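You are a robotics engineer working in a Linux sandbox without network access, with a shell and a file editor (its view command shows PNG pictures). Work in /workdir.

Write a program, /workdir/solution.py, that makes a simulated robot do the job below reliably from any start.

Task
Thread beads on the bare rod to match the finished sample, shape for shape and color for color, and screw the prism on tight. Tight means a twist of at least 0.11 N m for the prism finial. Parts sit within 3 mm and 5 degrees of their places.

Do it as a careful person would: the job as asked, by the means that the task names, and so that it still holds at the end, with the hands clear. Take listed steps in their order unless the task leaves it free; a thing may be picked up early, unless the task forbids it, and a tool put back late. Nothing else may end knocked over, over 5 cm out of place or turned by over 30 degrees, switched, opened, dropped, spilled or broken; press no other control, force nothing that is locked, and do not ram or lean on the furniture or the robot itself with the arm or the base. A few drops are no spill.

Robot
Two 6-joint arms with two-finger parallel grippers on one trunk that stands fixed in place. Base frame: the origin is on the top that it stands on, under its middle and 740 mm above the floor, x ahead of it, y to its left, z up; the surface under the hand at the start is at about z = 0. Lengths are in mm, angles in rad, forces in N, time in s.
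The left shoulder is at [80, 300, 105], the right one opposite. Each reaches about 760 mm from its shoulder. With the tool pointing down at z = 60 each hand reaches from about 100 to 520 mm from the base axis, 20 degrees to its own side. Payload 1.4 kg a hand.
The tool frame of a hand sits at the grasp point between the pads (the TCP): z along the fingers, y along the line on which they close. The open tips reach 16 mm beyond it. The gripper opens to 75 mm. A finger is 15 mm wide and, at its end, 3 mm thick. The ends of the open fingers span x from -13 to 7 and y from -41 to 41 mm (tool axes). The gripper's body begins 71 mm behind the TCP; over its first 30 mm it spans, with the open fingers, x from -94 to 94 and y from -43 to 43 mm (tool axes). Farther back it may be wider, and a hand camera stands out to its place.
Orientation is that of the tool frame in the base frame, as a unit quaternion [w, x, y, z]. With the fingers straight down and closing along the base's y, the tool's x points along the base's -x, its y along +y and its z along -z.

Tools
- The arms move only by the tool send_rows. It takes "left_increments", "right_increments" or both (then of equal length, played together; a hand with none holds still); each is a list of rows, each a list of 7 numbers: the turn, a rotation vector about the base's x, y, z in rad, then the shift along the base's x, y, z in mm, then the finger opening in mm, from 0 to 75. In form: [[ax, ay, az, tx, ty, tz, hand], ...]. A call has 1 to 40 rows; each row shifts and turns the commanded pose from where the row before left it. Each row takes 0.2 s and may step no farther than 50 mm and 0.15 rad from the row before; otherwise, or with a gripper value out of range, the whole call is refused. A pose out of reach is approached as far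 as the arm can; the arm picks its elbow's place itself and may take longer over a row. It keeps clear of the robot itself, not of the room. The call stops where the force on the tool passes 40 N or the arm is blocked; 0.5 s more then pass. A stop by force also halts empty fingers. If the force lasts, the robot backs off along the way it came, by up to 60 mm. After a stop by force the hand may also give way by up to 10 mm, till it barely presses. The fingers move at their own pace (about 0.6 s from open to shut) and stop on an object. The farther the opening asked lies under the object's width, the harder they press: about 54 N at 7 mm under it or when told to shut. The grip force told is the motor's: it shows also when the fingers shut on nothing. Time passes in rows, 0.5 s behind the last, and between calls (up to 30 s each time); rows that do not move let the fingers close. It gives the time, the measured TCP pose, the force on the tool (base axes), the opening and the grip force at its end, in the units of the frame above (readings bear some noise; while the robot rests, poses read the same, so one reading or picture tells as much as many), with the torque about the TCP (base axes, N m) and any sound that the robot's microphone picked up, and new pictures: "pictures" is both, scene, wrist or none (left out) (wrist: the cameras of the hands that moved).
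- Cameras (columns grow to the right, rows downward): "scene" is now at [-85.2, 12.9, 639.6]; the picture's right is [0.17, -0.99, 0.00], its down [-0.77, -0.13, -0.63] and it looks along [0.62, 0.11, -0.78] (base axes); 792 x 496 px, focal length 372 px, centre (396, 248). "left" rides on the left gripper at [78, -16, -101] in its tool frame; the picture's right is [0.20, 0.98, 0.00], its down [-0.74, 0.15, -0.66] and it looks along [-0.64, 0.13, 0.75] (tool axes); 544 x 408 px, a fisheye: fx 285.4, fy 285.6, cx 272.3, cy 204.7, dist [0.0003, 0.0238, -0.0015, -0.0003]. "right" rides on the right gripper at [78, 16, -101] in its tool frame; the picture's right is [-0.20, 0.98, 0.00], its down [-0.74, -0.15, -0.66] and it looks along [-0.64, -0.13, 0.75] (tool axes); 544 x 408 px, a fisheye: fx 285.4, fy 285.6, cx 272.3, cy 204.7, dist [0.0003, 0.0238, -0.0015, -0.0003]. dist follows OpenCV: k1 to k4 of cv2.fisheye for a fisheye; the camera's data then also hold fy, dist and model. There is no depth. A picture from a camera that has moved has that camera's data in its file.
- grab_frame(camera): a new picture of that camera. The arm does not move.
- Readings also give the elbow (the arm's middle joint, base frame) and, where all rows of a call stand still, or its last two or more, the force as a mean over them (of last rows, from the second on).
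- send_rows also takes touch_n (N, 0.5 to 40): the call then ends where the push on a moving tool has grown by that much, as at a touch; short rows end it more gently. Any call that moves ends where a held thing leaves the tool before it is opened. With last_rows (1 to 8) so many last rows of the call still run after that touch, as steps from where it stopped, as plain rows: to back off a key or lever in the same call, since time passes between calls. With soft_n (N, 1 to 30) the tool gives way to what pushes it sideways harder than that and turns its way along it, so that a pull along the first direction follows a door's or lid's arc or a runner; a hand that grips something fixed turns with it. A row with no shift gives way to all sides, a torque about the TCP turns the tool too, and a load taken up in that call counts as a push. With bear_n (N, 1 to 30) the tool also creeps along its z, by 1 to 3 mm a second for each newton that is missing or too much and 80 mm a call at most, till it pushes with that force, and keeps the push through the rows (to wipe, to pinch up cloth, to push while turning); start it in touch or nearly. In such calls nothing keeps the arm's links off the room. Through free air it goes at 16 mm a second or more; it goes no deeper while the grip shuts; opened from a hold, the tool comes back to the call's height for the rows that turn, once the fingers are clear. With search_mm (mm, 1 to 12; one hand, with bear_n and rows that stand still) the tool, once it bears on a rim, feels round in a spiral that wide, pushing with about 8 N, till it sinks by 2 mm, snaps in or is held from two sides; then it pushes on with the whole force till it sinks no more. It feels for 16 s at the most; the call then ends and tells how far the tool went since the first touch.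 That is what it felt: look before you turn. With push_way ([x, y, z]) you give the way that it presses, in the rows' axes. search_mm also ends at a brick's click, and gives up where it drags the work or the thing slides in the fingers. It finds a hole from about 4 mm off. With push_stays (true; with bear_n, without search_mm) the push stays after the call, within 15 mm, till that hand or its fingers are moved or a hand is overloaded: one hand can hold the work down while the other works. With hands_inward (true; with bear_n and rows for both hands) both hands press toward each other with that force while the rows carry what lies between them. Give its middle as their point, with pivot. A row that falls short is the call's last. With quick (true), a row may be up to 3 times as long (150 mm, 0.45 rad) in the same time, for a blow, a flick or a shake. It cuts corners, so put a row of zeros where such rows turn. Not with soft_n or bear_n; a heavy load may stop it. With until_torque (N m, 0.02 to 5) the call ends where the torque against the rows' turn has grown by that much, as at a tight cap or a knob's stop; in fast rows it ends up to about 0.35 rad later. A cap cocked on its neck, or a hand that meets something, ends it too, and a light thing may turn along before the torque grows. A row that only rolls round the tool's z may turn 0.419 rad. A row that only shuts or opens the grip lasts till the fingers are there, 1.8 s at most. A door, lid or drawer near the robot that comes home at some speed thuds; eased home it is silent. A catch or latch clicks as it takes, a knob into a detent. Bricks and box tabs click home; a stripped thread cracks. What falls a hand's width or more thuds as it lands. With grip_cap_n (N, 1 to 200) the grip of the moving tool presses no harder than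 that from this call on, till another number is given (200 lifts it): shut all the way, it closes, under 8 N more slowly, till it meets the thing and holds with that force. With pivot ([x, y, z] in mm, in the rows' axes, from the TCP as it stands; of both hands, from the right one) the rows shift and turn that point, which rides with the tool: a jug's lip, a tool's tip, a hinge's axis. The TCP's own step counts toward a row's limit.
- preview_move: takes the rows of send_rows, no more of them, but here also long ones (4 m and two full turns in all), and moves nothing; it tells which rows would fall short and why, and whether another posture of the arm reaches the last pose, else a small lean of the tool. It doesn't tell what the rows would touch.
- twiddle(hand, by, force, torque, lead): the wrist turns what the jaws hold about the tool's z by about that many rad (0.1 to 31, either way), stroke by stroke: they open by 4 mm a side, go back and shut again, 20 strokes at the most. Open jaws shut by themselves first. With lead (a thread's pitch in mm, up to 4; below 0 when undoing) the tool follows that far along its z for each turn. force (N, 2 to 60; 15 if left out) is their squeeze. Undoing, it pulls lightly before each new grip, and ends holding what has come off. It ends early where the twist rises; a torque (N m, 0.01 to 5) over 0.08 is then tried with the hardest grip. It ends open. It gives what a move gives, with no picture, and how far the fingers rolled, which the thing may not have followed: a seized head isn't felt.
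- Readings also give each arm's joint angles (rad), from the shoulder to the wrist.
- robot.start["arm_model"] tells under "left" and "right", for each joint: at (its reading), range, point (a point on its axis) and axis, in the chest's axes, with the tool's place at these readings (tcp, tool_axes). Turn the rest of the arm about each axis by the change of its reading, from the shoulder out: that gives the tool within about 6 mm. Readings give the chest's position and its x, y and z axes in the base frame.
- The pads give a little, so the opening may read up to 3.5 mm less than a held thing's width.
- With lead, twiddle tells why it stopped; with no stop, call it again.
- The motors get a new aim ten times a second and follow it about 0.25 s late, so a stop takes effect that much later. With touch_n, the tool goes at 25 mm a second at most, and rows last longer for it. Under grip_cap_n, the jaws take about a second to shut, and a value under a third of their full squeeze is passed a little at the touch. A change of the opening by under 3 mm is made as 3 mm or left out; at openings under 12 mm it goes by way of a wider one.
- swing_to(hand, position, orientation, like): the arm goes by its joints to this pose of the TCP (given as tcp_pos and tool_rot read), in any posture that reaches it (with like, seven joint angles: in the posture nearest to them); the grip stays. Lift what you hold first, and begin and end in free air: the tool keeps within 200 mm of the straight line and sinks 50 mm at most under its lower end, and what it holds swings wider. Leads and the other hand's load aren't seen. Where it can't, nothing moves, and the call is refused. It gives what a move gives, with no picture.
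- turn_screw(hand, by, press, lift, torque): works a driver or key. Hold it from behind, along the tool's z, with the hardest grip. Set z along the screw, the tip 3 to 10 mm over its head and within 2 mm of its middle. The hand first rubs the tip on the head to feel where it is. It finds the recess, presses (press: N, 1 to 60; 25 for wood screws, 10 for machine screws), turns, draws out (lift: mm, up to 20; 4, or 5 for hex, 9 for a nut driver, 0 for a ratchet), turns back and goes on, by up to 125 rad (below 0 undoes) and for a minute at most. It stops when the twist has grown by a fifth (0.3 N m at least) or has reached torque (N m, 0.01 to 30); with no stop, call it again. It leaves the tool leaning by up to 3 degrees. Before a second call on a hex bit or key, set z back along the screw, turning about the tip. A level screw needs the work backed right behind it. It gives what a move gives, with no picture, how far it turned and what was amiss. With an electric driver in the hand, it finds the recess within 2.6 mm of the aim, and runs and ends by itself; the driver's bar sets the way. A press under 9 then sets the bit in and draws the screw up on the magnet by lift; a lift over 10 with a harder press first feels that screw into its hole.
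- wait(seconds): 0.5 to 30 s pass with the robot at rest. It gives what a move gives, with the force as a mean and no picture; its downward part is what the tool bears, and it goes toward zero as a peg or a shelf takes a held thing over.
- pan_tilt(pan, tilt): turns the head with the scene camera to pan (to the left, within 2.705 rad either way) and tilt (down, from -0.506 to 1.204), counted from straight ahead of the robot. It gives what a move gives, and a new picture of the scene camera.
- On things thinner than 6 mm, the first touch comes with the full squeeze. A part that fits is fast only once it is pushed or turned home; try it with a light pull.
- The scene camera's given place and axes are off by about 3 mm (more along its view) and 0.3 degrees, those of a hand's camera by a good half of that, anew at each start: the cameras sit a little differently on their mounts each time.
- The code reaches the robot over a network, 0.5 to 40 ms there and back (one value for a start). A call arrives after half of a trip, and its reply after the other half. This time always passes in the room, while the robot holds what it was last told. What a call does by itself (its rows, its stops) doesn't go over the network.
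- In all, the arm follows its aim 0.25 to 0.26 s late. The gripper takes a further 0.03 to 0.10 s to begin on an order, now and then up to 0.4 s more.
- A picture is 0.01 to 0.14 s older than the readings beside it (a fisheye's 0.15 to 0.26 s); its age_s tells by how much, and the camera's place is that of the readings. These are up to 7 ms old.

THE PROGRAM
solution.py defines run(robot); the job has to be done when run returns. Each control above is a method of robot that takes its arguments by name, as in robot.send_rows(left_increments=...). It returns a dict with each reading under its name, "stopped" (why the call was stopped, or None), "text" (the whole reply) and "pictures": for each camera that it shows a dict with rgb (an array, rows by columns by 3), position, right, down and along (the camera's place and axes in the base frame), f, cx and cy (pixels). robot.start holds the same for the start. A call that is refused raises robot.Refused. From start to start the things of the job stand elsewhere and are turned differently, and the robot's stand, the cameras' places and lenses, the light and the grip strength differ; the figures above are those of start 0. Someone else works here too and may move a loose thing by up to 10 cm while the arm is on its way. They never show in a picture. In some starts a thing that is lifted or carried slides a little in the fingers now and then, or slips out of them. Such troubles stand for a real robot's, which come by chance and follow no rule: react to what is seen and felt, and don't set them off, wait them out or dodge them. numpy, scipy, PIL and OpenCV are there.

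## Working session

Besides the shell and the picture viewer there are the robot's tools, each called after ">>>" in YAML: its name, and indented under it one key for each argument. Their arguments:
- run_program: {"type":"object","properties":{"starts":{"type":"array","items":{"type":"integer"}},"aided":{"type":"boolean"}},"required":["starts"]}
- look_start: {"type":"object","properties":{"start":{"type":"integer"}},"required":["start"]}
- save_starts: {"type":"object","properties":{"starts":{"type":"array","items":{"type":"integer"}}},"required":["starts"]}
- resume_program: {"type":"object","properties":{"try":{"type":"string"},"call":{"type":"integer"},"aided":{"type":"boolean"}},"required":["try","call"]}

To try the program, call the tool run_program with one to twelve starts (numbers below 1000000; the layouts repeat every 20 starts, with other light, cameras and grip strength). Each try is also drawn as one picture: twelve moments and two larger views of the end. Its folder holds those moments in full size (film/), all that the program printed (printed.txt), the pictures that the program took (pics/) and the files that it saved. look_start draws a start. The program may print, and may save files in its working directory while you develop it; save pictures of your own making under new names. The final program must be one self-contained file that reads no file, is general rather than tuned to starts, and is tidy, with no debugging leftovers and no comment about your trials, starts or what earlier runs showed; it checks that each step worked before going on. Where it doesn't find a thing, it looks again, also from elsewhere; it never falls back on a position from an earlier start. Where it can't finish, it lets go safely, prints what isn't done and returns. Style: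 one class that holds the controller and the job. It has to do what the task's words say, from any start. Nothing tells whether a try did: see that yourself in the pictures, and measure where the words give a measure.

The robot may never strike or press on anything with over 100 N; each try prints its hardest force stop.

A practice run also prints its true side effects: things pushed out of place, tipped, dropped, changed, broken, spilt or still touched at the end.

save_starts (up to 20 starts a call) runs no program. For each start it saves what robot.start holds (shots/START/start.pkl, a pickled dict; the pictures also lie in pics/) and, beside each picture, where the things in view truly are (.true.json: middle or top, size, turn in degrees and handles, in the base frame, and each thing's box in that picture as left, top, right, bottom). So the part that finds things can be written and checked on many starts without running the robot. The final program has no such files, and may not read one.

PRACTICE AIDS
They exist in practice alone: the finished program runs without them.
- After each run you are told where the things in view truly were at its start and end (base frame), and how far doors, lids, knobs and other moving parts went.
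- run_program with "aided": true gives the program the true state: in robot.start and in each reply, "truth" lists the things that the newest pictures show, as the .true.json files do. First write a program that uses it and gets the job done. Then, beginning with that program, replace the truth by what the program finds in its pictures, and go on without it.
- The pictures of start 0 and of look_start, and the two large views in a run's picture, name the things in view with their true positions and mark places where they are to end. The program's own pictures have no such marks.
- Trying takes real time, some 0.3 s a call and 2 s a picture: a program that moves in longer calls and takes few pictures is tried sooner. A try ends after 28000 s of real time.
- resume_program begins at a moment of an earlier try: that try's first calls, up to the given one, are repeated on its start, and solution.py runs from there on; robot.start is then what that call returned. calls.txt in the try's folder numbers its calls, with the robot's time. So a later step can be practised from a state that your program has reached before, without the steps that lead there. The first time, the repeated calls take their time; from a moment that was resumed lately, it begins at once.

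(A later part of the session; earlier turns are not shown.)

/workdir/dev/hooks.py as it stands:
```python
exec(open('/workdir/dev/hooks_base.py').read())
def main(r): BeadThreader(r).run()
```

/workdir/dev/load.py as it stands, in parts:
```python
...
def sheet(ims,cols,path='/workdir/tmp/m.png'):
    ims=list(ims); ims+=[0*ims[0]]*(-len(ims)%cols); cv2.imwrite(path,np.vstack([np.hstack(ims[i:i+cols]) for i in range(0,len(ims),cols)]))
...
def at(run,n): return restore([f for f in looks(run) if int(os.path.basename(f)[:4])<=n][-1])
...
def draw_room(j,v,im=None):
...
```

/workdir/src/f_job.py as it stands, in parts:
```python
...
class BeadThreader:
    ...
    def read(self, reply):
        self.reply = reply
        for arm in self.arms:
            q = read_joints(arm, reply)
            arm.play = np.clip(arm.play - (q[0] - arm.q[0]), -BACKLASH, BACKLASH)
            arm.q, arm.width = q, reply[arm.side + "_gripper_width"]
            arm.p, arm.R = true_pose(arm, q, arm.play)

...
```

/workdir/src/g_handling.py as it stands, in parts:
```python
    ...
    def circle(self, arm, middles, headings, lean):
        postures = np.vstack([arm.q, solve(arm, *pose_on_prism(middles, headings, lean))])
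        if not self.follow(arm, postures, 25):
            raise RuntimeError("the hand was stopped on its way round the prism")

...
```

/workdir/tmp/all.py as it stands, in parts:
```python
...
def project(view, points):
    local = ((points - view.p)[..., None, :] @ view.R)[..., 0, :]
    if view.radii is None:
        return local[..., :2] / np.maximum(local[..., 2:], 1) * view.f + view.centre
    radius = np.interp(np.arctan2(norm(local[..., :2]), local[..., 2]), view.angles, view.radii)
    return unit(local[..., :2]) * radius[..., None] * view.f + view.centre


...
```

```bash
cd /workdir && tail -c +28800 src/g_*; cat src/c_*; cat dev/mk.sh; cat dev/slips.py
```

```text
troke by stroke, till the twist shows that it is tight."""
        arm, lean, headings = plan.arm, plan.lean, plan.headings
        half, middles, idle = len(headings) // 2, np.tile(self.stack[-1].p + 4 * UP, (len(headings), 1)), []
        p, R = pose_on_prism(middles[half], headings[half], lean)
        arm.opening = 70.0
        self.travel(arm, solve(arm, p - 55 * R[:, 2], R))
        try:
            self.glide(arm, p, R, 10)
            self.circle(arm, middles[half::-1], headings[half::-1], lean)
            for i, heading in enumerate(headings):
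                self.circle(arm, middles[i], heading, lean)
                idle.append(self.twist(arm, 3))
                middles[i:] = self.sight_prism(arm, middles[i])
            idle = np.polyval(np.polyfit(headings[1:], idle[1:], 1), headings)
            middles = np.vander(headings, 3) @ np.polyfit(headings, middles, 2)
            for _ in range(int(9 * 2 * np.pi / np.ptp(headings))):
                self.circle(arm, middles[::-1], headings[::-1], lean)
                middles += self.sight_prism(arm, middles[0]) - middles[0]
                self.settle(arm, *pose_on_prism(middles[0], headings[0], lean), 1.2, 3)
                self.stroke(plan, middles, idle)
                if self.tight():
                    return
            raise RuntimeError("the prism does not get tight")
        finally:
            self.grip(arm, 70)
            here = np.argmin(np.abs(wrap(headings - bearing(arm.R[:, 2]))))
            way = np.linspace(here, half, abs(half - here) + 1).astype(int)
            self.circle(arm, middles[way], headings[way], lean)
            self.glide(arm, p - 55 * R[:, 2], R, 10)

    def screw(self):
        """Screws the prism tight with one hand while the other holds the foot."""
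        self.overview()
        self.stack[-1].p[:2] = self.rod.p[:2]
        plans = [(plan, self.plan_hold(plan)) for plan in map(self.plan_strokes, self.arms) if plan]
        plans = [(plan, hold) for plan, hold in plans if hold]
        if not plans:
            raise RuntimeError("the hands have no room to hold the foot and turn the prism")
        plan, hold = max(plans, key=lambda pair: pair[0].merit + pair[1].opening / 10)
        try:
            self.hold_foot(hold)
            self.turn_prism(plan)
        finally:
            if norm(hold.arm.p - hold.p) < LIFT / 2:
                self.bear_down(hold.arm, hold.arm.q, np.linspace(HOLDING_FORCE, 0, 12))
                self.glide(hold.arm, *raised(hold.p, hold.R, LIFT), 10)

    # ------------------------------------------------------------ the whole job

    def persist(self, attempts, step, *arguments):
        """Takes a step again after a setback, so many times in all."""
        for _ in range(attempts - 1):
            try:
                return step(*arguments)
            except self.troubles as trouble:
                print(f"A setback: {trouble}.")
        return step(*arguments)

    def leave(self):
        """Puts down what is still held and takes the hands away."""
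        for arm in sorted(self.arms, key=lambda arm: arm.load is not None):
            try:
                if arm.load is not None:
                    self.put_down(arm)
                self.park(arm)
            except self.troubles as trouble:
                print(f"The {arm.side} hand is not clear: {trouble}.")

    def run(self):
        try:
            self.study()
            for _ in range(len(self.pattern) + 1):
                self.mount_next()
            self.persist(4, self.screw)
            print("Done: the beads match the sample and the prism is screwed on tight.")
        except self.troubles as trouble:
            missing = [name_of(bead) for bead in self.pattern[len(self.stack):]] if self.pattern else ["the beads"]
            missing.append("the prism" if len(self.stack) <= len(self.pattern) else "tightening the prism")
            print(f"Stopped, because {trouble}. Not done: {', '.join(missing)}.")
        finally:
            self.leave()


def run(robot):
    BeadThreader(robot).run()
# ---------------------------------------------------------------- keeping clear of things

# Balls (x, y, z, radius) in the tool's axes; a finger's y counts from its pad.
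FINGER_BALLS = np.array([[2, 1.5, 10, 5.5], [1, 2.5, 0, 7], [-10, 2.5, -2, 7], [-2, 5, -18, 11], [-23, 5, -18, 11],
                         [-8, 9, -46, 18], [-48, 9, -46, 22], [-4, 4, -66, 14]])
HAND_BALLS = np.array([[-19, 22, -86, 30], [-19, -22, -86, 30], [-67, 22, -86, 30], [-67, -22, -86, 30],
                       [-80, 26, -68, 16], [-80, -26, -68, 16],
                       [-44, 0, -125, 36], [10, 0, -125, 18], [50, 0, -118, 18], [86, 0, -110, 20]])
# Each ball on the links: its place along the joints, how far it stands out along the fifth axis, its radius.
LINK_BALLS = np.array([[0.3, 0, 48], [1, 0, 55], [1.25, 0, 45], [1.5, 0, 45], [1.75, 0, 50], [2, 0, 68], [2.25, 0, 62],
                       [2.5, 0, 52], [2.75, 0, 52], [3, 0, 52], [4, 0, 56], [4, -72, 42]])
JOINT_LEVERS = np.array([400, 450, 350, 220, 170, 130])
MARGIN = 22


def block(p, top, radius=0.0, yaw=0.0, half=(0.0, 0.0)):
    """An obstacle: an upright box with rounded sides that stands on the table."""
    return [p[0], p[1], yaw, *half, radius, top]


def in_batches(function, values, size):
    return np.concatenate([function(batch) for batch in np.array_split(values, 1 + len(values) // size)])


def block_gaps(points, blocks):
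    x, y, yaw, half_x, half_y, radius, top = np.float32(blocks).reshape(-1, 7).T
    points = np.float32(points)
    dx, dy, over = points[..., :1] - x, points[..., 1:2] - y, points[..., 2:3] - top
    side = np.sqrt(np.maximum(np.abs(dx * np.cos(yaw) + dy * np.sin(yaw)) - half_x, 0) ** 2
                   + np.maximum(np.abs(dy * np.cos(yaw) - dx * np.sin(yaw)) - half_y, 0) ** 2) - radius
    return np.sqrt((np.maximum(side, 0) ** 2 + np.maximum(over, 0) ** 2).min(-1, initial=1e6))


def ball_gaps(balls, others):
    square = (balls[..., :3] ** 2).sum(-1)[..., None] + (others[..., :3] ** 2).sum(-1)[..., None, :]
    square = np.maximum(square - 2 * balls[..., :3] @ inverse(others[..., :3]), 0)
    return (np.sqrt(square) - others[..., None, :, 3]).min(-1, initial=1e3) - balls[..., 3]


def arm_balls(arm, q, width):
    """Balls (x, y, z, radius) that cover the arm: links, hand, camera, fingers, and last what it holds."""
    points, R = true_chain(arm, q)
    finger = FINGER_BALLS + [0, width / 2, 0, 0]
    hand = HAND_BALLS + np.outer(HAND_BALLS[:, 0] > 30, [0, arm.eye[1], 0, 0])
    load = [] if arm.load is None else [[*arm.load.p, arm.load.size]]
    tool = np.vstack([hand, finger, finger * [1, -1, 1, 1], *load])
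    links = np.maximum(1 - np.abs(LINK_BALLS[:, :1] - np.arange(7)), 0) @ points
    links += LINK_BALLS[:, 1:2] * (R @ yawed(-q[..., 5]))[..., None, :, 0]
    centres = np.concatenate([links, points[..., 6:, :] + tool[:, :3] @ inverse(R)], -2)
    return np.concatenate([centres, 0 * centres[..., :1] + np.r_[LINK_BALLS[:, 2], tool[:, 3]][:, None]], -1)


def clearance(arm, q, room, width=None, tips_down=False):
    """The least gap between the arm and the table, the room's blocks, the other arm and itself."""
    if q.size > 6 * 300:
        gaps = in_batches(lambda some: clearance(arm, some, room, width, tips_down), q.reshape(-1, 6), 200)
        return gaps.reshape(q.shape[:-1])
    balls = arm_balls(arm, q, arm.width if width is None else width)
    moving, hand = balls[..., 2:, :], balls[..., len(LINK_BALLS):, :]
    above = balls[..., 2:len(LINK_BALLS) + len(HAND_BALLS) if tips_down else None, :]
    return np.min([(block_gaps(moving, room.blocks) - moving[..., 3]).min(-1), (above[..., 2] - above[..., 3]).min(-1),
                   ball_gaps(moving, room.balls).min(-1) - 8, ball_gaps(hand, balls[..., :6, :]).min(-1)], axis=0)


def joint_line(start, goal, step=12):
    return np.linspace(start, goal, 2 + int(norm((goal - start) * JOINT_LEVERS) / step))


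def find_path(arm, goal, room, random):
    """Postures from the present one to the goal with free, straight lines between them; None if none are found."""
    ends = np.array([arm.q, goal])
    end_gaps, least_slack = clearance(arm, ends, room), min(0, *slack(arm, ends)) - 0.05
    if end_gaps[1] < -3 or slack(arm, goal) < -0.03:
        return None

    def advance(a, b):
        q = joint_line(a, b)
        needed = np.minimum(MARGIN, (end_gaps - 3 + 0.12 * norm((q[:, None] - ends) * JOINT_LEVERS)).min(1))
        free = (clearance(arm, q, room) >= needed) & (slack(arm, q) > least_slack)
        return b if free.all() else q[max(0, np.argmin(free) - 2)]

    def grow(tree, target):
        branch = tree[np.argmin(norm(([branch[-1] for branch in tree] - target) * JOINT_LEVERS))]
        tree.append(branch + [advance(branch[-1], target)])
        return tree[-1][-1]

    trees = [[[arm.q]], [[goal]]]
    for attempt in range(800):
        detour = min(1, attempt / 20) * random.normal([0, -0.3, -0.2, -0.3, 0, 0], 0.5)
        target = ends.T @ random.dirichlet([0.5, 0.5]) + detour
        reached = grow(trees[attempt % 2], target if attempt else goal)
        if grow(trees[1 - attempt % 2], reached) is reached:
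            break
    else:
        return None
    corners = trees[0][-1] + trees[1][-1][::-1]
    path, rest = [arm.q], [q for a, b in zip(corners, corners[1:]) for q in joint_line(a, b, 100)[1:]]
    while rest:
        far = next((i for i in range(len(rest))[::-1] if advance(path[-1], rest[i]) is rest[i]), 0)
        path, rest = path + [rest[far]], rest[far + 1:]
    return path


def hidden(eyes, points, room, short=25):
    """Whether something in the room stands between eye and point, the last stretch before the point aside."""
    way = eyes - points
    if way.size > 3 * 150:
        pairs = np.stack(np.broadcast_arrays(eyes, points), 1)
        return in_batches(lambda some: hidden(some[:, 0], some[:, 1], room, short), pairs, 100)
    steps = np.linspace(short, np.maximum(norm(way) - 35, short), 70, axis=-1)
    line = points[..., None, :] + steps[..., None] * unit(way)[..., None, :]
    line = np.concatenate([line, 0 * line[..., :1]], -1)
    return ((block_gaps(line, room.blocks) < 2) | (ball_gaps(line, room.balls) < 0)).any(-1)


#!/bin/sh
# mk.sh dev | final
cd /workdir; cat src/[a-y]_*.py > solution.py
[ "$1" = final ] || cat dev/z_dev.py >> solution.py
python3 -m py_compile solution.py
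import pickle,sys,glob,numpy as np
for run in sys.argv[1:]:
    try: L=pickle.load(open(f'{run}/log.pkl','rb'))
    except Exception: continue
    for i,(n,k,o) in enumerate(L):
        if 'left the tool' in o['text']:
            h='left' if 'left_increments' in k else 'right'; p=np.array(o[h+'_tcp_pos'])
            g=max(m for m in range(i) if L[m][1].get('grip_cap_n')==40); pg=np.array(L[g][2][h+'_tcp_pos'])
            def T(a,b,step):
                for m in range(a,b,step):
                    for t in L[m][2].get('truth') or []: yield m,t
            name=next((t['name'] for m,t in T(g,0,-1) if np.linalg.norm(np.array(t['centre'])-pg)<30),'?')
            after=[(m-i,t['centre']) for m,t in T(i,min(i+6,len(L)),1) if t['name']==name]
            print(run[-11:],i+1,'+',i-g,name,'w',L[g][2][h+'_gripper_width'],'F',L[g][2][h+'_grasp_force'],o['text'].split('\n')[0][:18],'of',len(k[h+'_increments']),'at',p.round(),after[:2] if 'moon' in name else after[:1],after[-1:])
```

```bash
cd /workdir && cp final_v1.py solution.py && for r in 035 036 037 038 039 041; do python3 dev/slips.py runs/${r}_* 2>/dev/null; done | cut -c1-170
```

```text
035_start56 353 + 2 barrel jade bead w 23.0 F 35.5 t: 562.0 of 14 at [429. -59. 227.] [(0, [532.0, 82.0, 12.0])] [(5, [532.0, 82.0, 12.0])]
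036_start56 353 + 2 barrel jade bead w 23.0 F 35.5 t: 562.0 of 14 at [429. -59. 227.] [(0, [532.0, 82.0, 12.0])] [(5, [532.0, 82.0, 12.0])]
037_start56 353 + 2 barrel jade bead w 23.0 F 35.5 t: 562.0 of 14 at [429. -59. 227.] [(0, [532.0, 82.0, 12.0])] [(5, [532.0, 82.0, 12.0])]
038_start56 353 + 2 barrel jade bead w 23.0 F 35.5 t: 562.0 of 14 at [429. -59. 227.] [(0, [532.0, 82.0, 12.0])] [(5, [532.0, 82.0, 12.0])]
39_start123 594 + 1 prism finial w 31.0 F 34.4 t: 907.6 of 7 at [ 295. -203.   71.] [(0, [293.0, -214.0, 16.0])] [(5, [293.0, -214.0, 16.0])]
39_start128 528 + 2 faceted amethyst bead w 29.9 F 36.6 t: 803.5 of 13 at [316.  37. 296.] [(0, [416.0, -311.0, 16.0])] [(5, [417.0, -294.0, 15.0])]
39_start130 294 + 2 flat moonstone bead w 35.6 F 39.1 t: 379.3 of 22 at [387. 223. 392.] [(0, [485.0, 96.0, 17.0]), (0, [409.0, 256.0, 7.0])] [(5, [363.0, 200.0, 7.0])]
41_start208 535 + 2 faceted amethyst bead w 29.9 F 36.3 t: 811.0 of 13 at [208. -28. 154.] [(0, [162.0, 76.0, 15.0])] [(5, [162.0, 76.0, 15.0])]
41_start215 483 + 2 cube lapis bead w 21.3 F 32.1 t: 757.9 of 17 at [346. 128. 242.] [(0, [398.0, 122.0, 11.0])] [(5, [398.0, 122.0, 11.0])]
41_start215 569 + 1 faceted amethyst bead w 30.0 F 32.6 t: 895.7 of 7 at [475.   6.  62.] [(0, [478.0, -10.0, 13.0])] [(5, [478.0, -10.0, 13.0])]
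41_start218 567 + 2 faceted amethyst bead w 30.0 F 34.3 t: 862.5 of 15 at [245. -64. 316.] [(0, [350.0, -272.0, 14.0])] [(5, [351.0, -273.0, 13.0])]
1_start5010 597 + 2 faceted amethyst bead w 29.9 F 39.1 t: 826.9 of 18 at [336. 302. 287.] [(0, [672.0, 292.0, 16.0])] [(5, [671.0, 296.0, 15.0])]
1_start6012 257 + 1 faceted lapis bead w 29.9 F 39.3 t: 423.6 of 7 at [171. 102.  69.] [(0, [140.0, 168.0, 15.0])] [(5, [137.0, 173.0, 15.0])]
1_start6012 569 + 2 cube lapis bead w 21.2 F 38.7 t: 869.2 of 26 at [158.  39. 220.] [(0, [202.0, 171.0, 11.0])] [(5, [202.0, 171.0, 11.0])]
1_start6012 674 + 2 faceted amethyst bead w 29.9 F 37.0 t: 1018.7 of 14 at [ 242. -228.  182.] [(0, [192.0, -332.0, 13.0])] [(5, [192.0, -332.0, 13.0])]
1_start9016 563 + 2 faceted amethyst bead w 29.8 F 35.8 t: 845.4 of 13 at [393. -20. 291.] [(0, [477.0, -101.0, 13.0])] [(5, [477.0, -101.0, 13.0])]
```

```bash
cd /workdir && ls runs/041_start5010 runs/041_start5010/film; ls runs | tail -30; grep -v 'stops so far' runs/041_start5010/out.txt | tail -30 | cut -c1-200; grep -n "def find_wall" -A25 src/d_*; grep -n "def mark_clutter" -B8 -A50 src/d_*
```

```text
runs/041_start5010:
calls.txt
film
film.png
log.pkl
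out.txt
pics
printed.txt
solution.py
st

runs/041_start5010/film:
00_0s.png
01_68s.png
02_177s.png
03_321s.png
04_512s.png
05_649s.png
06_884s.png
07_1038s.png
08_1230s.png
09_1407s.png
10_1451s.png
11_1456s.png
039_start130
039_start131
039_start135
039_start136
039_start137
039_start138
040_start10019
040_start1002
040_start11003
040_start12017
040_start2005
040_start3006
040_start4007
040_start5010
040_start6012
040_start7013
040_start8014
040_start9016
041_start12017
041_start200
041_start201
041_start204
041_start208
041_start209
041_start211
041_start215
041_start218
041_start5010
041_start6012
041_start9016
[815] t=1328 survey right eye [ 434. -278.  225.] n=0 res [] med 0.00 loose 4 former 12
[819] t=1337 survey left eye [ 96. 140. 234.] n=2 res [0.4 0.3] med 0.34 loose 4 former 12
[823] t=1348 survey right eye [ 68.  31. 216.] n=4 res [0.9 0.3 0.3] med 0.30 loose 4 former 12
[826] t=1353 survey right eye [  99. -115.  238.] n=1 res [1.7] med 1.75 loose 4 former 12
[830] t=1365 survey left eye [ 71. -45. 218.] n=2 res [0.8 0.3] med 0.56 loose 4 former 12
[834] t=1376 survey right eye [  58. -389.  237.] n=0 res [] med 0.00 loose 4 former 12
[838] t=1388 survey left eye [ 136. -102.  223.] n=0 res [] med 0.00 loose 4 former 12
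[841] t=1398 survey left eye [469. 298. 152.] n=1 res [1.9] med 1.92 loose 4 former 12
[841] PUSH the barrel violet bead [683.1 291.8  12.1] None
  [841] !! push_out: no hand can get at the barrel violet bead
[844] t=1407 survey scene eye [-85.   0. 635.] n=6 res [1.1 0.5 0.2] med 0.19 loose 4 former 12
[847] t=1414 survey left eye [474. 194. 157.] n=1 res [1.] med 0.98 loose 4 former 12
[847] PUSH the faceted violet bead [680.5 291.2  14.9] None
  [847] !! push_out: no hand can get at the faceted violet bead
[850] t=1422 survey scene eye [-85.   0. 635.] n=6 res [1.1 0.5 0.2] med 0.20 loose 4 former 12
[853] t=1428 survey left eye [482. 302. 137.] n=1 res [1.4] med 1.36 loose 4 former 12
[853] PUSH the barrel violet bead [683.1 291.9  12.1] None
  [853] !! push_out: no hand can get at the barrel violet bead
[856] t=1436 survey scene eye [-85.   1. 635.] n=6 res [1.1 0.7 0.2] med 0.21 loose 4 former 12
[859] t=1442 survey left eye [477. 275. 135.] n=1 res [2.1] med 2.10 loose 4 former 12
[862] t=1448 survey scene eye [-85.   1. 635.] n=6 res [1.1 0.7 0.2] med 0.19 loose 4 former 12
  [862] !! approach: the next piece was not found
[864] t=1451 survey scene eye [-85.   1. 635.] n=6 res [1.1 0.7 0.2] med 0.20 loose 4 former 12
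  [864] !! approach: the next piece was not found
[866] t=1453 survey scene eye [-85.   1. 635.] n=6 res [1.1 0.7 0.2] med 0.20 loose 4 former 12
  [866] !! approach: the next piece was not found
[868] t=1456 survey scene eye [-85.   1. 635.] n=6 res [1.1 0.7 0.2] med 0.19 loose 4 former 12
  [868] !! approach: the next piece was not found
  [868] !! mount_next: the next piece was not found
calls 868 real 1386 cpu 199
162:def find_wall(view):
163-    """How far ahead the table meets the wall."""
164-    x, y = np.meshgrid(np.arange(500, 900, 2.0), np.arange(-600, 600, 4.0), indexing="ij")
165-    light = np.log(5 + sample(view, project(view, np.stack([x, y, 0 * x], -1)))[..., 0])
166-    steps = np.abs(np.median(light[6:] - light[:-6], axis=1))
167-    return x[np.argmax(np.minimum(steps, 0.13)) + 5, 0]
168-
169-
170-def mark_clutter(view, room, occupied):
171-    """Marks the table's cells on which something unknown shows; those behind the arms stay as they were."""
172-    values = sample(view, project(view, CELLS))
173-    light = values[..., 0] / (1.0 + cv2.medianBlur(np.uint8(np.minimum(values[..., 0], 255)), 45))
174-    odd = (light < 0.6) | (light > 1.3) | (norm(values[..., 1:]) > 4 + 0.05 * values[..., 0])
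175-    odd &= (cv2.blur(np.float32(odd), (3, 3)) > 0.4) & (CELLS[..., 0] > 72)
176-    known = SimpleNamespace(blocks=np.add(room.blocks, [0, 0, 0, 0, 0, 14, 10]), balls=room.balls[:0])
177-    odd[odd] = ~hidden(view.p, CELLS[odd], known, 0)
178-    height, radius = room.balls[:, 2:].T
179-    for cells, size in ((odd & ~occupied, radius + height / 20),
180-                        (~odd & occupied, radius * np.minimum(1, 0.45 + height / 600))):
181-        cells &= in_frame(view, CELLS)
182-        arms = SimpleNamespace(blocks=[], balls=np.c_[room.balls[:, :3], size])
183-        occupied[cells] ^= ~hidden(view.p, CELLS[cells], arms, 0)
184-
185-
186-def clutter_blocks(occupied):
187-    cells = CELLS[occupied][:, :2]
162-def find_wall(view):
163-    """How far ahead the table meets the wall."""
164-    x, y = np.meshgrid(np.arange(500, 900, 2.0), np.arange(-600, 600, 4.0), indexing="ij")
165-    light = np.log(5 + sample(view, project(view, np.stack([x, y, 0 * x], -1)))[..., 0])
166-    steps = np.abs(np.median(light[6:] - light[:-6], axis=1))
167-    return x[np.argmax(np.minimum(steps, 0.13)) + 5, 0]
168-
169-
170:def mark_clutter(view, room, occupied):
171-    """Marks the table's cells on which something unknown shows; those behind the arms stay as they were."""
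172-    values = sample(view, project(view, CELLS))
173-    light = values[..., 0] / (1.0 + cv2.medianBlur(np.uint8(np.minimum(values[..., 0], 255)), 45))
174-    odd = (light < 0.6) | (light > 1.3) | (norm(values[..., 1:]) > 4 + 0.05 * values[..., 0])
175-    odd &= (cv2.blur(np.float32(odd), (3, 3)) > 0.4) & (CELLS[..., 0] > 72)
176-    known = SimpleNamespace(blocks=np.add(room.blocks, [0, 0, 0, 0, 0, 14, 10]), balls=room.balls[:0])
177-    odd[odd] = ~hidden(view.p, CELLS[odd], known, 0)
178-    height, radius = room.balls[:, 2:].T
179-    for cells, size in ((odd & ~occupied, radius + height / 20),
180-                        (~odd & occupied, radius * np.minimum(1, 0.45 + height / 600))):
181-        cells &= in_frame(view, CELLS)
182-        arms = SimpleNamespace(blocks=[], balls=np.c_[room.balls[:, :3], size])
183-        occupied[cells] ^= ~hidden(view.p, CELLS[cells], arms, 0)
184-
185-
186-def clutter_blocks(occupied):
187-    cells = CELLS[occupied][:, :2]
188-    tiles, blocks = cells // 60 @ [1, 100], []
189-    for tile in np.unique(tiles):
190-        if (tiles == tile).sum() > 3:
191-            centre, size, angle = cv2.minAreaRect(np.float32(cells[tiles == tile]))
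192-            blocks.append(block(centre, CLUTTER_TOP, 4, angle * DEG, np.array(size) / 2))
193-    return blocks
194-
195-
196-def colour_at(views, p):
197-    """The colour of the bead that sits at p on a rod, seen from the side."""
198-    votes, lights = dict.fromkeys(HUES, 0.0), []
199-    for view in views:
200-        front = p + 11 * unit((view.p - p) * LEVEL) @ yawed(np.linspace(-0.7, 0.7, 9))
201-        values = sample(view, project(view, front + np.multiply.outer([[-1], [0], [1]], UP)))
202-        lights.append(np.median(values[..., 0]) / np.median(view.image[:int(view.centre[1]), :, 0]))
203-        for colour, mask in colour_masks(values).items():
204-            votes[colour] += mask.mean() / len(views)
205-    colour = max(votes, key=votes.get)
206-    return colour if votes[colour] > 0.35 else "white" if np.mean(lights) > 0.65 else "black"
207-
208-
209-def centre_on_column(view, p):
210-    """Shifts a side view so that the coloured beads of a column at p fall on its axis."""
211-    across, offsets = unit(np.cross(UP, view.p - p)), np.arange(-35, 35.1, 0.5)
212-    points = p * LEVEL + np.outer(offsets, across) + np.arange(SEAT, ROD_TOP)[:, None, None] * UP
213-    masks = colour_masks(sample(view, project(view, points[in_frame(view, points).all(1)])))
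214-    rows = np.vstack([mask for colour, mask in masks.items() if colour != "brass"])
215-    rows = rows[(rows.sum(1) > 36) & (rows.sum(1) < 72)]
216-    if len(rows):
217-        view.p = view.p - np.median(rows @ offsets / rows.sum(1)) * across
218-
219-
220-def read_stack(views, p):
```

```bash
cd /workdir && cat dev/load.py dev/hooks_base.py dev/hooks.py dev/z_dev.py dev/ed.py; cat tmp/map.py
```

```text
import glob,pickle,json,sys,time,os
_s=''.join(open(_f).read() for _f in sorted(glob.glob('/workdir/src/[a-y]_*.py'))); open('/workdir/tmp/all.py','w').write(_s); exec(compile(_s,'/workdir/tmp/all.py','exec'))
np.set_printoptions(precision=2,suppress=True,linewidth=190)
def readpic(path):
    j=json.load(open(path+'.json')); j['rgb']=cv2.imread(path+'.png')[...,::-1].copy(); return j
def truth_of(s):
    T=[]
    for c in('scene','left','right'):
        j=json.load(open(f'/workdir/shots/{s}/pics/000_{c}.true.json'))
        for t in (j if isinstance(j,list) else j['things']):
            if not any(t['name']==u['name'] and t['centre']==u['centre'] for u in T): T.append(t)
    return T
def to_bgr(view): return np.clip(view.image@np.linalg.inv(OPPONENT),0,255).astype(np.uint8)[...,::-1].copy()
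def crop(view,p,half_mm=28,size=240,draw=(),text='',gain=1):
    c=project(view,p); h=half_mm*view.f[0]/norm(p-view.p); k=size/2/h
    im=cv2.warpAffine(to_bgr(view),np.float32([[k,0,size/2-k*c[0]],[0,k,size/2-k*c[1]]]),(size,size),flags=cv2.INTER_CUBIC)
    im=np.clip(im*float(gain),0,255).astype(np.uint8)
    for i,V in enumerate(draw):
        for u in outline(view,V,40)[1]: cv2.circle(im,tuple(np.round((u-c)*k+size/2).astype(int).tolist()),1,[(0,255,255),(0,0,255),(0,255,0),(255,255,0)][i%4],-1)
    for i,l in enumerate(text.split('\n')): cv2.putText(im,l,(2,12+13*i),0,.4,(255,255,255),1)
    return im
def sheet(ims,cols,path='/workdir/tmp/m.png'):
    ims=list(ims); ims+=[0*ims[0]]*(-len(ims)%cols); cv2.imwrite(path,np.vstack([np.hstack(ims[i:i+cols]) for i in range(0,len(ims),cols)]))
exec(open('/workdir/dev/cal.py').read())
def cal_arm(s,h):
    a=make_arm(pickle.load(open(f'/workdir/shots/{s}/start.pkl','rb')),h); e=np.array(CAL[s,h]); e[:6]*=a.signs
    e[6:9]-=np.cross([e[9],e[10],0],[0,0,64]); a.errors=e; return a
def old_views(run,s):
    L=pickle.load(open(f'/workdir/runs/{run}/log.pkl','rb')); A={h:cal_arm(s,h) for h in('left','right')}
    files={h:sorted(glob.glob(f'/workdir/runs/{run}/pics/*_{h}.png')) for h in A}; idx={h:0 for h in A}; out={}
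    for n,k,o in L:
        if 'left_tcp_pos' in o:
            for a in A.values():
                q=read_joints(a,o); a.play=np.clip(a.play-(q[0]-a.q[0]),-BACKLASH,BACKLASH); a.q=q
        for h in (o.get('pictures') or {}):
            if h in A:
                f=files[h][idx[h]][:-4]; idx[h]+=1
                v=make_view(readpic(f)); v.p,v.R=eye_pose(A[h],A[h].q,A[h].play); v.tools={g:true_pose(A[g],A[g].q,A[g].play) for g in A}; out[os.path.basename(f)]=v
    return out
def plane(v,o,ex,ey,r,k=10,step=5,gain=1):
    x,y=np.meshgrid(np.arange(r[0],r[1],1/k),np.arange(r[2],r[3],1/k))
    im=cv2.remap(to_bgr(v),np.float32(project(v,o+x[...,None]*ex+y[...,None]*ey)),None,cv2.INTER_CUBIC); im=np.clip(im*float(gain),0,255).astype(np.uint8)
    for a in range(r[0],r[1],step):
        for b in range(r[2],r[3],step): cv2.circle(im,(int((a-r[0])*k),int((b-r[2])*k)),2 if a%(2*step)==0==b%(2*step) else 1,(0,0,255) if a==0 or b==0 else (0,255,0),-1)
    return im
def restore(path):
    d=pickle.load(open(path,'rb')); j=BeadThreader.__new__(BeadThreader); j.__dict__.update(d['state']); j.reply=d['reply']; j.T=d['truth']; views=[]
    if int(path.split('runs/')[1][:3])<=32:
        for a in j.arms: a.errors=a.errors.copy(); a.errors[6:9]-=a.errors[3]*np.array([210,0,-45])
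    for w,png in zip(d.get('views',[]),d.get('png',[])):
        v=make_view(dict(rgb=cv2.imdecode(png,1),position=[0,0,0],right=[1,0,0],down=[0,1,0],along=[0,0,1],f=1,cx=0,cy=0)); vars(v).update(w); views.append(v)
    return j,views
def looks(run): return sorted(glob.glob(f'/workdir/runs/{run}/st/*_look.pkl'))
def at(run,n): return restore([f for f in looks(run) if int(os.path.basename(f)[:4])<=n][-1])
COL={'onyx':'black','moonstone':'white','amethyst':'violet','lapis':'blue','amber':'amber','jade':'green','rose':'pink'}
def draw_room(j,v,im=None):
    im=to_bgr(v) if im is None else im
    for b in j.clutter:
        c=np.array([[1,1,0],[1,-1,0],[-1,-1,0],[-1,1,0]])*[b[3]+b[5],b[4]+b[5],0]@yawed(b[2]).T+[b[0],b[1],0]
        cv2.polylines(im,[project(v,c).round().astype(np.int32)],True,(0,0,255))
    for t in j.loose:
        for V in ([NUT,GLASS] if t.kind=='prism' else [SHAPES[t.shape].vertices]):
            for u in outline(v,V@t.R.T+t.p,16)[1]: cv2.circle(im,tuple(u.round().astype(int).tolist()),1,(0,255,255),-1)
    return im
class Refused(Exception): pass
def _n(j): return f'[{j.robot.n}]'
_wrap('approach', after=lambda j, g: P(_n(j), 'APPROACH', name_of(g.load.thing), g.load.thing.p, 'tilt', round(np.arccos(min(1, abs(g.load.thing.R[2, 2]))) / DEG), g.arm.side, 'lean', round(g.load.lean / DEG), 'merit', round(g.merit, 1), 'relay' * (not g.load.tries)))
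_wrap('settle', after=lambda j, r, arm, p, *a: P(_n(j), '  settle', arm.p - p))
_wrap('take', after=lambda j, r, g: P(_n(j), 'TAKEN width', g.arm.width, round(g.load.width, 1), g.arm.load.p))
_wrap('put_down', after=lambda j, r, a: P(_n(j), 'PUT', j.loose[-1].p))
_wrap('measure_rod', after=lambda j, r, views, tip: P(_n(j), '  rod', r, r - tip, [v.shift for v in views], 'm', _M[-len(views):]))
_wrap('measure_load', after=lambda j, r, arm, *a: P(_n(j), '  load', arm.load.p, (arm.R @ arm.load.R[:, 2]) / DEG * LEVEL, 'end', r, 'm', _M[-1]))
_wrap('enter', after=lambda j, r, arm, h, tip, d: P(_n(j), 'ENTER', r, arm.p - pose_on_rod(arm.load, h, tip, 0)[0], 'h', round(h / DEG)))
_wrap('shows_on_rod', after=lambda j, r, v, piece: P(_n(j), '  SHOWS', r, _M[-1]))
_wrap('sight_prism', after=lambda j, r, arm, m: P(_n(j), '  nut', r, 'm', _M[-1]))
_wrap('turn_prism', before=lambda j, r: (P(_n(j), 'STROKES', r.arm.side, r.lean / DEG, r.headings / DEG)))
_wrap('hold_foot', after=lambda j, r, h: P(_n(j), 'HOLD', h.arm.side, h.opening, h.p - j.rod.p, h.R[:, 2] * 10, 'off', h.arm.p - h.p, j.reply[h.arm.side + '_force']))
_wrap('stroke', before=lambda j, *a: _dump(j, 'stroke', args=a))
_wrap('slip_on')
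_wrap('twist', after=lambda j, r, arm, n=1: n > 1 and P(_n(j), '  twist', round(r, 3), round(bearing(arm.R[:, 2]) / DEG)))
for _f in ('thread', 'mount_next', 'travel', 'send', 'plan_grasp', 'overview', 'watch_from_side', 'screw', 'circle'): _wrap(_f)
_wrap('mount_next', after=lambda j, r: (P(_n(j), 'MOUNTED', len(j.stack)), _dump(j, 'mark')))
_M, _fit = [], fit
def fit(*a, **k):
    r = _fit(*a, **k); _M.append(round(float(r.match), 2)); del _M[:-5]; return r
def resumed(r, run, n, tag='mark'):
    d = pickle.load(open(f'/workdir/runs/{run}/st/{n:04d}_{tag}.pkl', 'rb')); j = BeadThreader.__new__(BeadThreader)
    j.__dict__.update(d['state']); j.robot = r; j.troubles = RuntimeError, r.Refused; j.extra = d.get('args'); r.n = n
    L = pickle.load(open(f'/workdir/runs/{run}/log.pkl', 'rb'))[:n]; r.log = L
    for a in j.arms:
        if not hasattr(a, 'command'):
            s = pickle.load(open(f'/workdir/shots/{run.split("start")[1]}/start.pkl', 'rb')); p, R = tool_reading(s, a.side)
            for name, k, o in L:
                for row in k.get(a.side + '_increments', []): p, R = p + row[3:6], turn(row[:3]) @ R
                if a.side + '_increments' in k and (o['stopped'] or 'out of reach' in o['text']): p, R = tool_reading(o, a.side)
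            a.command = p, R; a.lead = difference(a.command, a.aim); P(a.side, 'lead', a.lead * [57, 57, 57, 1, 1, 1])
    j.read(r.start)
    return j
_wrap('plan_push', after=lambda j, d, t: P(_n(j), 'PUSH', name_of(t), t.p, d and (d.arm.side, d.end, d.p, d.R[:, 1] * 10, d.R[:, 2] * 10, round(d.merit, 1))))
_wrap('push_out', after=lambda j, d, t: P(_n(j), 'PUSHED'))
exec(open('/workdir/dev/hooks_base.py').read())
def main(r): BeadThreader(r).run()


import pickle, time, os, traceback, copy
np.set_printoptions(precision=1, suppress=True, linewidth=170)
_OUT = open('out.txt', 'a')
def P(*a): print(*a, file=_OUT, flush=True)
class _Robot:
    def __init__(s, r): s.r, s.start, s.Refused, s.n, s.log, s.T = r, r.start, r.Refused, 0, [], {}; s.keep(r.start)
    def keep(s, o):
        seen = {}
        for t in o.get('truth') or []: seen.setdefault(t['name'], []).append(t)
        s.T.update(seen)
    def __getattr__(s, name):
        def call(**k):
            o = getattr(s.r, name)(**k); s.n += 1; s.keep(o)
            s.pics = {**s.__dict__.get('pics', {}), **(o.get('pictures') or {})}
            s.log.append((name, k, {a: (b if a != 'pictures' else list(b)) for a, b in o.items()}))
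            ex = [l for l in o['text'].split('\n') if not l.startswith(('right_', 'left_', 'chest', 'head', 't:', 'left joints', 'right joints', 'taken', 'picture', 'waited', 'stops so far'))]
            if ex and name not in ('grab_frame', 'preview_move'): P(f'  [{s.n}] TEXT', ex)
            return o
        return call
def _state(j): return {k: v for k, v in j.__dict__.items() if k not in ('robot', 'reply', 'troubles')}
def _wrap(name, before=None, after=None):
    f = getattr(BeadThreader, name, None)
    if f is None: return
    def g(j, *a, **k):
        if before: before(j, *a)
        try: r = f(j, *a, **k)
        except RuntimeError as e:
            if not getattr(e, 'told', 0): e.told = 1; P(f'  [{j.robot.n}] !! {name}: {e}')
            raise
        if after: after(j, r, *a)
        return r
    setattr(BeadThreader, name, g)
def _dump(j, tag, **extra):
    os.makedirs('st', exist_ok=True); pickle.dump(dict(state=_state(j), truth=j.robot.T, reply={k: v for k, v in j.reply.items() if k != 'pictures'}, **extra), open(f'st/{j.robot.n:04d}_{tag}.pkl', 'wb'))
def _looked(j, views, *c):
    _dump(j, 'look', views=[{k: v for k, v in vars(w).items() if k != 'image'} for w in views], png=[cv2.imencode('.png', j.robot.pics[w.camera.side]['rgb'])[1] for w in views])
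_wrap('look', after=_looked)
def _surveyed(j, r, view):
    res = []
    for t in [j.rod, j.sample] + j.loose:
        for (k, dz), s in t.sights.items():
            if k == view.key: res.append(norm(unit(t.p + s.offset - view.p) @ view.R - s.way) * view.f[0])
    P(f'[{j.robot.n}] t={j.reply["t"]:.0f} survey {view.camera.side} eye {view.p.round()} n={len(res)} res {np.sort(res)[::-1][:3]} med {np.median(res) if res else 0:.2f} loose {len(j.loose)} former {len(j.former)}')
_wrap('survey', after=_surveyed)
def _studied(j, r):
    P('pattern', [(b.colour, b.shape, round(float(np.diff(sorted(list(b.scores.values()) + [0])[-2:])[0]), 2)) for b in j.pattern])
    P('loose', [(t.colour, t.shape, t.p.round().tolist()[:2], t.faith) for t in j.loose]); _dump(j, 'mark')
_wrap('study', after=_studied)
exec(open('/workdir/dev/hooks.py').read())
def run(robot):
    r = _Robot(robot); t0 = time.time()
    try: main(r)
    except Exception: P(traceback.format_exc()); print(traceback.format_exc()[-600:])
    finally:
        pickle.dump(r.log, open('log.pkl', 'wb')); P('calls', r.n, 'real', round(time.time() - t0), 'cpu', round(time.process_time()))
def ed(f,*pairs):
    f='/workdir/src/'+[x for x in __import__('os').listdir('/workdir/src') if x.startswith(f)][0] if '/' not in f else f
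    s=open(f).read()
    for a,b in zip(pairs[::2],pairs[1::2]):
        assert s.count(a)==1,(s.count(a),a)
        s=s.replace(a,b)
    open(f,'w').write(s)
exec(open('dev/load.py').read())
BeadThreader.permitted=lambda s,g:True
ims=[]
for run in sys.argv[1:]:
    j,_=restore(sorted(glob.glob(f'runs/{run}/st/*_mark.pkl'))[5]); rng=np.random.default_rng(0)
    im=np.full((440,660,3),255,np.uint8); px=lambda p:(int(330-p[1]/2),int(380-p[0]/2))
    B=j.room(parked=True).blocks+[block(a.base,100,45) for a in j.arms]
    G=table_grid(4,5).reshape(-1,3)
    for p in G[block_gaps(G,B)<=0]: cv2.circle(im,px(p),1,(150,150,150),-1)
    S=rng.uniform([-60,-600,12],[700,600,12],(12000,3)); g=block_gaps(S,B); S=np.r_[S[(g>12)&(g<14)][:90],S[g>20][:40]]
    for p in S:
        t=make_thing('bead','green',p,rest_poses('barrel',yawed(rng.uniform(0,6.3))[0])[0]); t.shape='barrel'
        j.loose.append(t)
        ok=any(j.grasps(a,t,j.room(a,t,parked=True)) for a in j.arms)
        d=None if ok else j.plan_push(t)
        cv2.circle(im,px(p),4,(0,160,0) if ok else (0,200,255) if d else (0,0,255),-1)
        if d: cv2.line(im,px(p),px(p+d.end-d.p),(255,0,0))
        j.loose.pop()
    ims.append(im)
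sheet(ims,2)
```

View /workdir/runs/041_start5010/film.png

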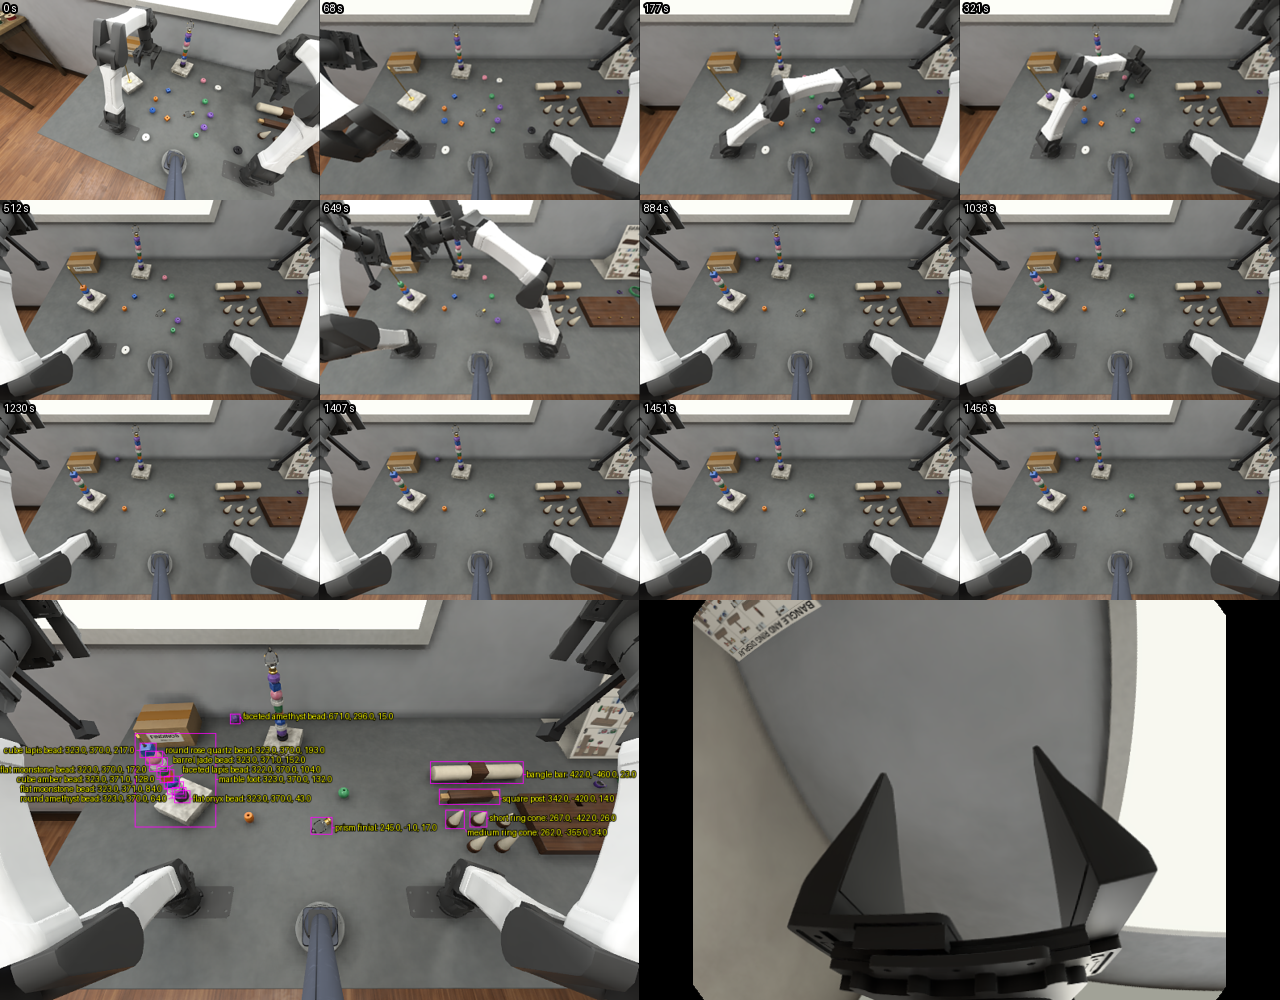

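```bash
cd /workdir && cat > tmp/w1.py <<'E'
exec(open('dev/load.py').read())
ims=[]
for n in (841,847,853):
    j,v=at('041_start5010',n); ims.append(draw_room(j,v[0]))
    print(j.walls, [(t['name'],t['centre']) for ts in j.T.values() for t in ts if 'faceted am' in t['name']])
j,v=at('041_start5010',844); im=draw_room(j,v[0]); 
for x in (j.walls[0][0]-165,):
    for y in range(-700,700,20): cv2.circle(im,tuple(project(v[0],np.array([x,y,0.])).round().astype(int).tolist()),1,(255,0,0),-1)
ims.append(cv2.resize(im,(544,408)))
sheet(ims,2)
print(sorted(j.T))
for r in sorted(glob.glob('runs/039_*')+glob.glob('runs/041_*')):
    ws=[]
    for f in sorted(glob.glob(r+'/st/*_mark.pkl')):
        d=pickle.load(open(f,'rb')); ws.append(int(d['state']['walls'][0][0]-165))
    print(r,ws)
E
python3 tmp/w1.py
```

```text
[[np.float64(871.0), 0, 0, 200, 2000, 0, 2000]] [('faceted amethyst bead', [671.0, 296.0, 15.0])]
[[np.float64(873.0), 0, 0, 200, 2000, 0, 2000]] [('faceted amethyst bead', [671.0, 296.0, 15.0])]
[[np.float64(873.0), 0, 0, 200, 2000, 0, 2000]] [('faceted amethyst bead', [671.0, 296.0, 15.0])]
['bangle bar', 'barrel amber bead', 'barrel jade bead', 'cube amber bead', 'cube lapis bead', 'faceted amethyst bead', 'faceted lapis bead', 'finished sample', 'flat moonstone bead', 'flat onyx bead', 'marble foot', 'medium ring cone', 'prism finial', 'round amethyst bead', 'round jade bead', 'round rose quartz bead', 'short ring cone', 'square post', 'supply carton', 'tall ring cone']
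runs/039_start120 [698, 696, 692, 692, 692, 692, 692, 692, 692, 694, 694, 694]
runs/039_start121 [694, 694, 694, 694, 694, 696, 694, 694, 696, 696, 696, 696]
runs/039_start123 [748, 748, 750, 748, 748, 748, 750, 750, 750, 750, 750, 752]
runs/039_start124 [746, 746, 746, 746, 746, 744, 744, 744, 744, 744, 744, 744]
runs/039_start128 [746, 746, 748, 748, 748, 748, 748, 748, 748, 748, 748, 748]
runs/039_start129 [700, 700, 700, 700, 700, 700, 700, 700, 700, 700, 700, 700]
runs/039_start130 [696, 696, 696, 696, 696, 694, 694, 694, 694, 694, 694, 694]
runs/039_start131 [742, 742, 742, 742, 744, 744, 744, 744, 744, 744, 744, 744]
runs/039_start135 [746, 746, 746, 748, 748, 746, 746, 746, 748, 746, 748, 748]
runs/039_start136 [744, 744, 744, 744, 744, 742, 742, 744, 744, 744, 744, 744]
runs/039_start137 [746, 746, 746, 746, 746, 746, 746, 746, 746, 746, 748, 748]
runs/039_start138 [744, 742, 742, 742, 744, 744, 744, 744, 744, 744, 744, 744]
runs/041_start12017 [748, 748, 748, 748, 750, 750, 750, 750, 750, 750, 748, 748]
runs/041_start200 [696, 696, 696, 696, 696, 696, 696, 696, 696, 696, 696, 696]
runs/041_start201 [690, 690, 690, 690, 692, 692, 694, 694, 694, 694, 694, 694]
runs/041_start204 [746, 746, 746, 746, 746, 746, 746, 746, 746, 746, 746, 746]
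runs/041_start208 [744, 744, 744, 744, 744, 744, 744, 744, 744, 744, 744, 748]
runs/041_start209 [698, 700, 698, 700, 700, 700, 700, 700, 700, 700, 700, 700]
runs/041_start211 [744, 744, 744, 744, 744, 744, 744, 746, 746, 746, 746, 746]
runs/041_start215 [746, 746, 746, 746, 746, 744, 746, 746, 746, 746, 746, 748]
runs/041_start218 [744, 744, 744, 744, 744, 744, 744, 746, 744, 744, 744, 744]
runs/041_start5010 [704, 706, 706, 706, 708, 708, 708, 708, 708, 706]
runs/041_start6012 [648, 648, 648, 646, 644, 644, 644, 644, 644, 644, 644, 644]
runs/041_start9016 [746, 746, 746, 748, 746, 746, 746, 746, 746, 746, 746, 746]
```

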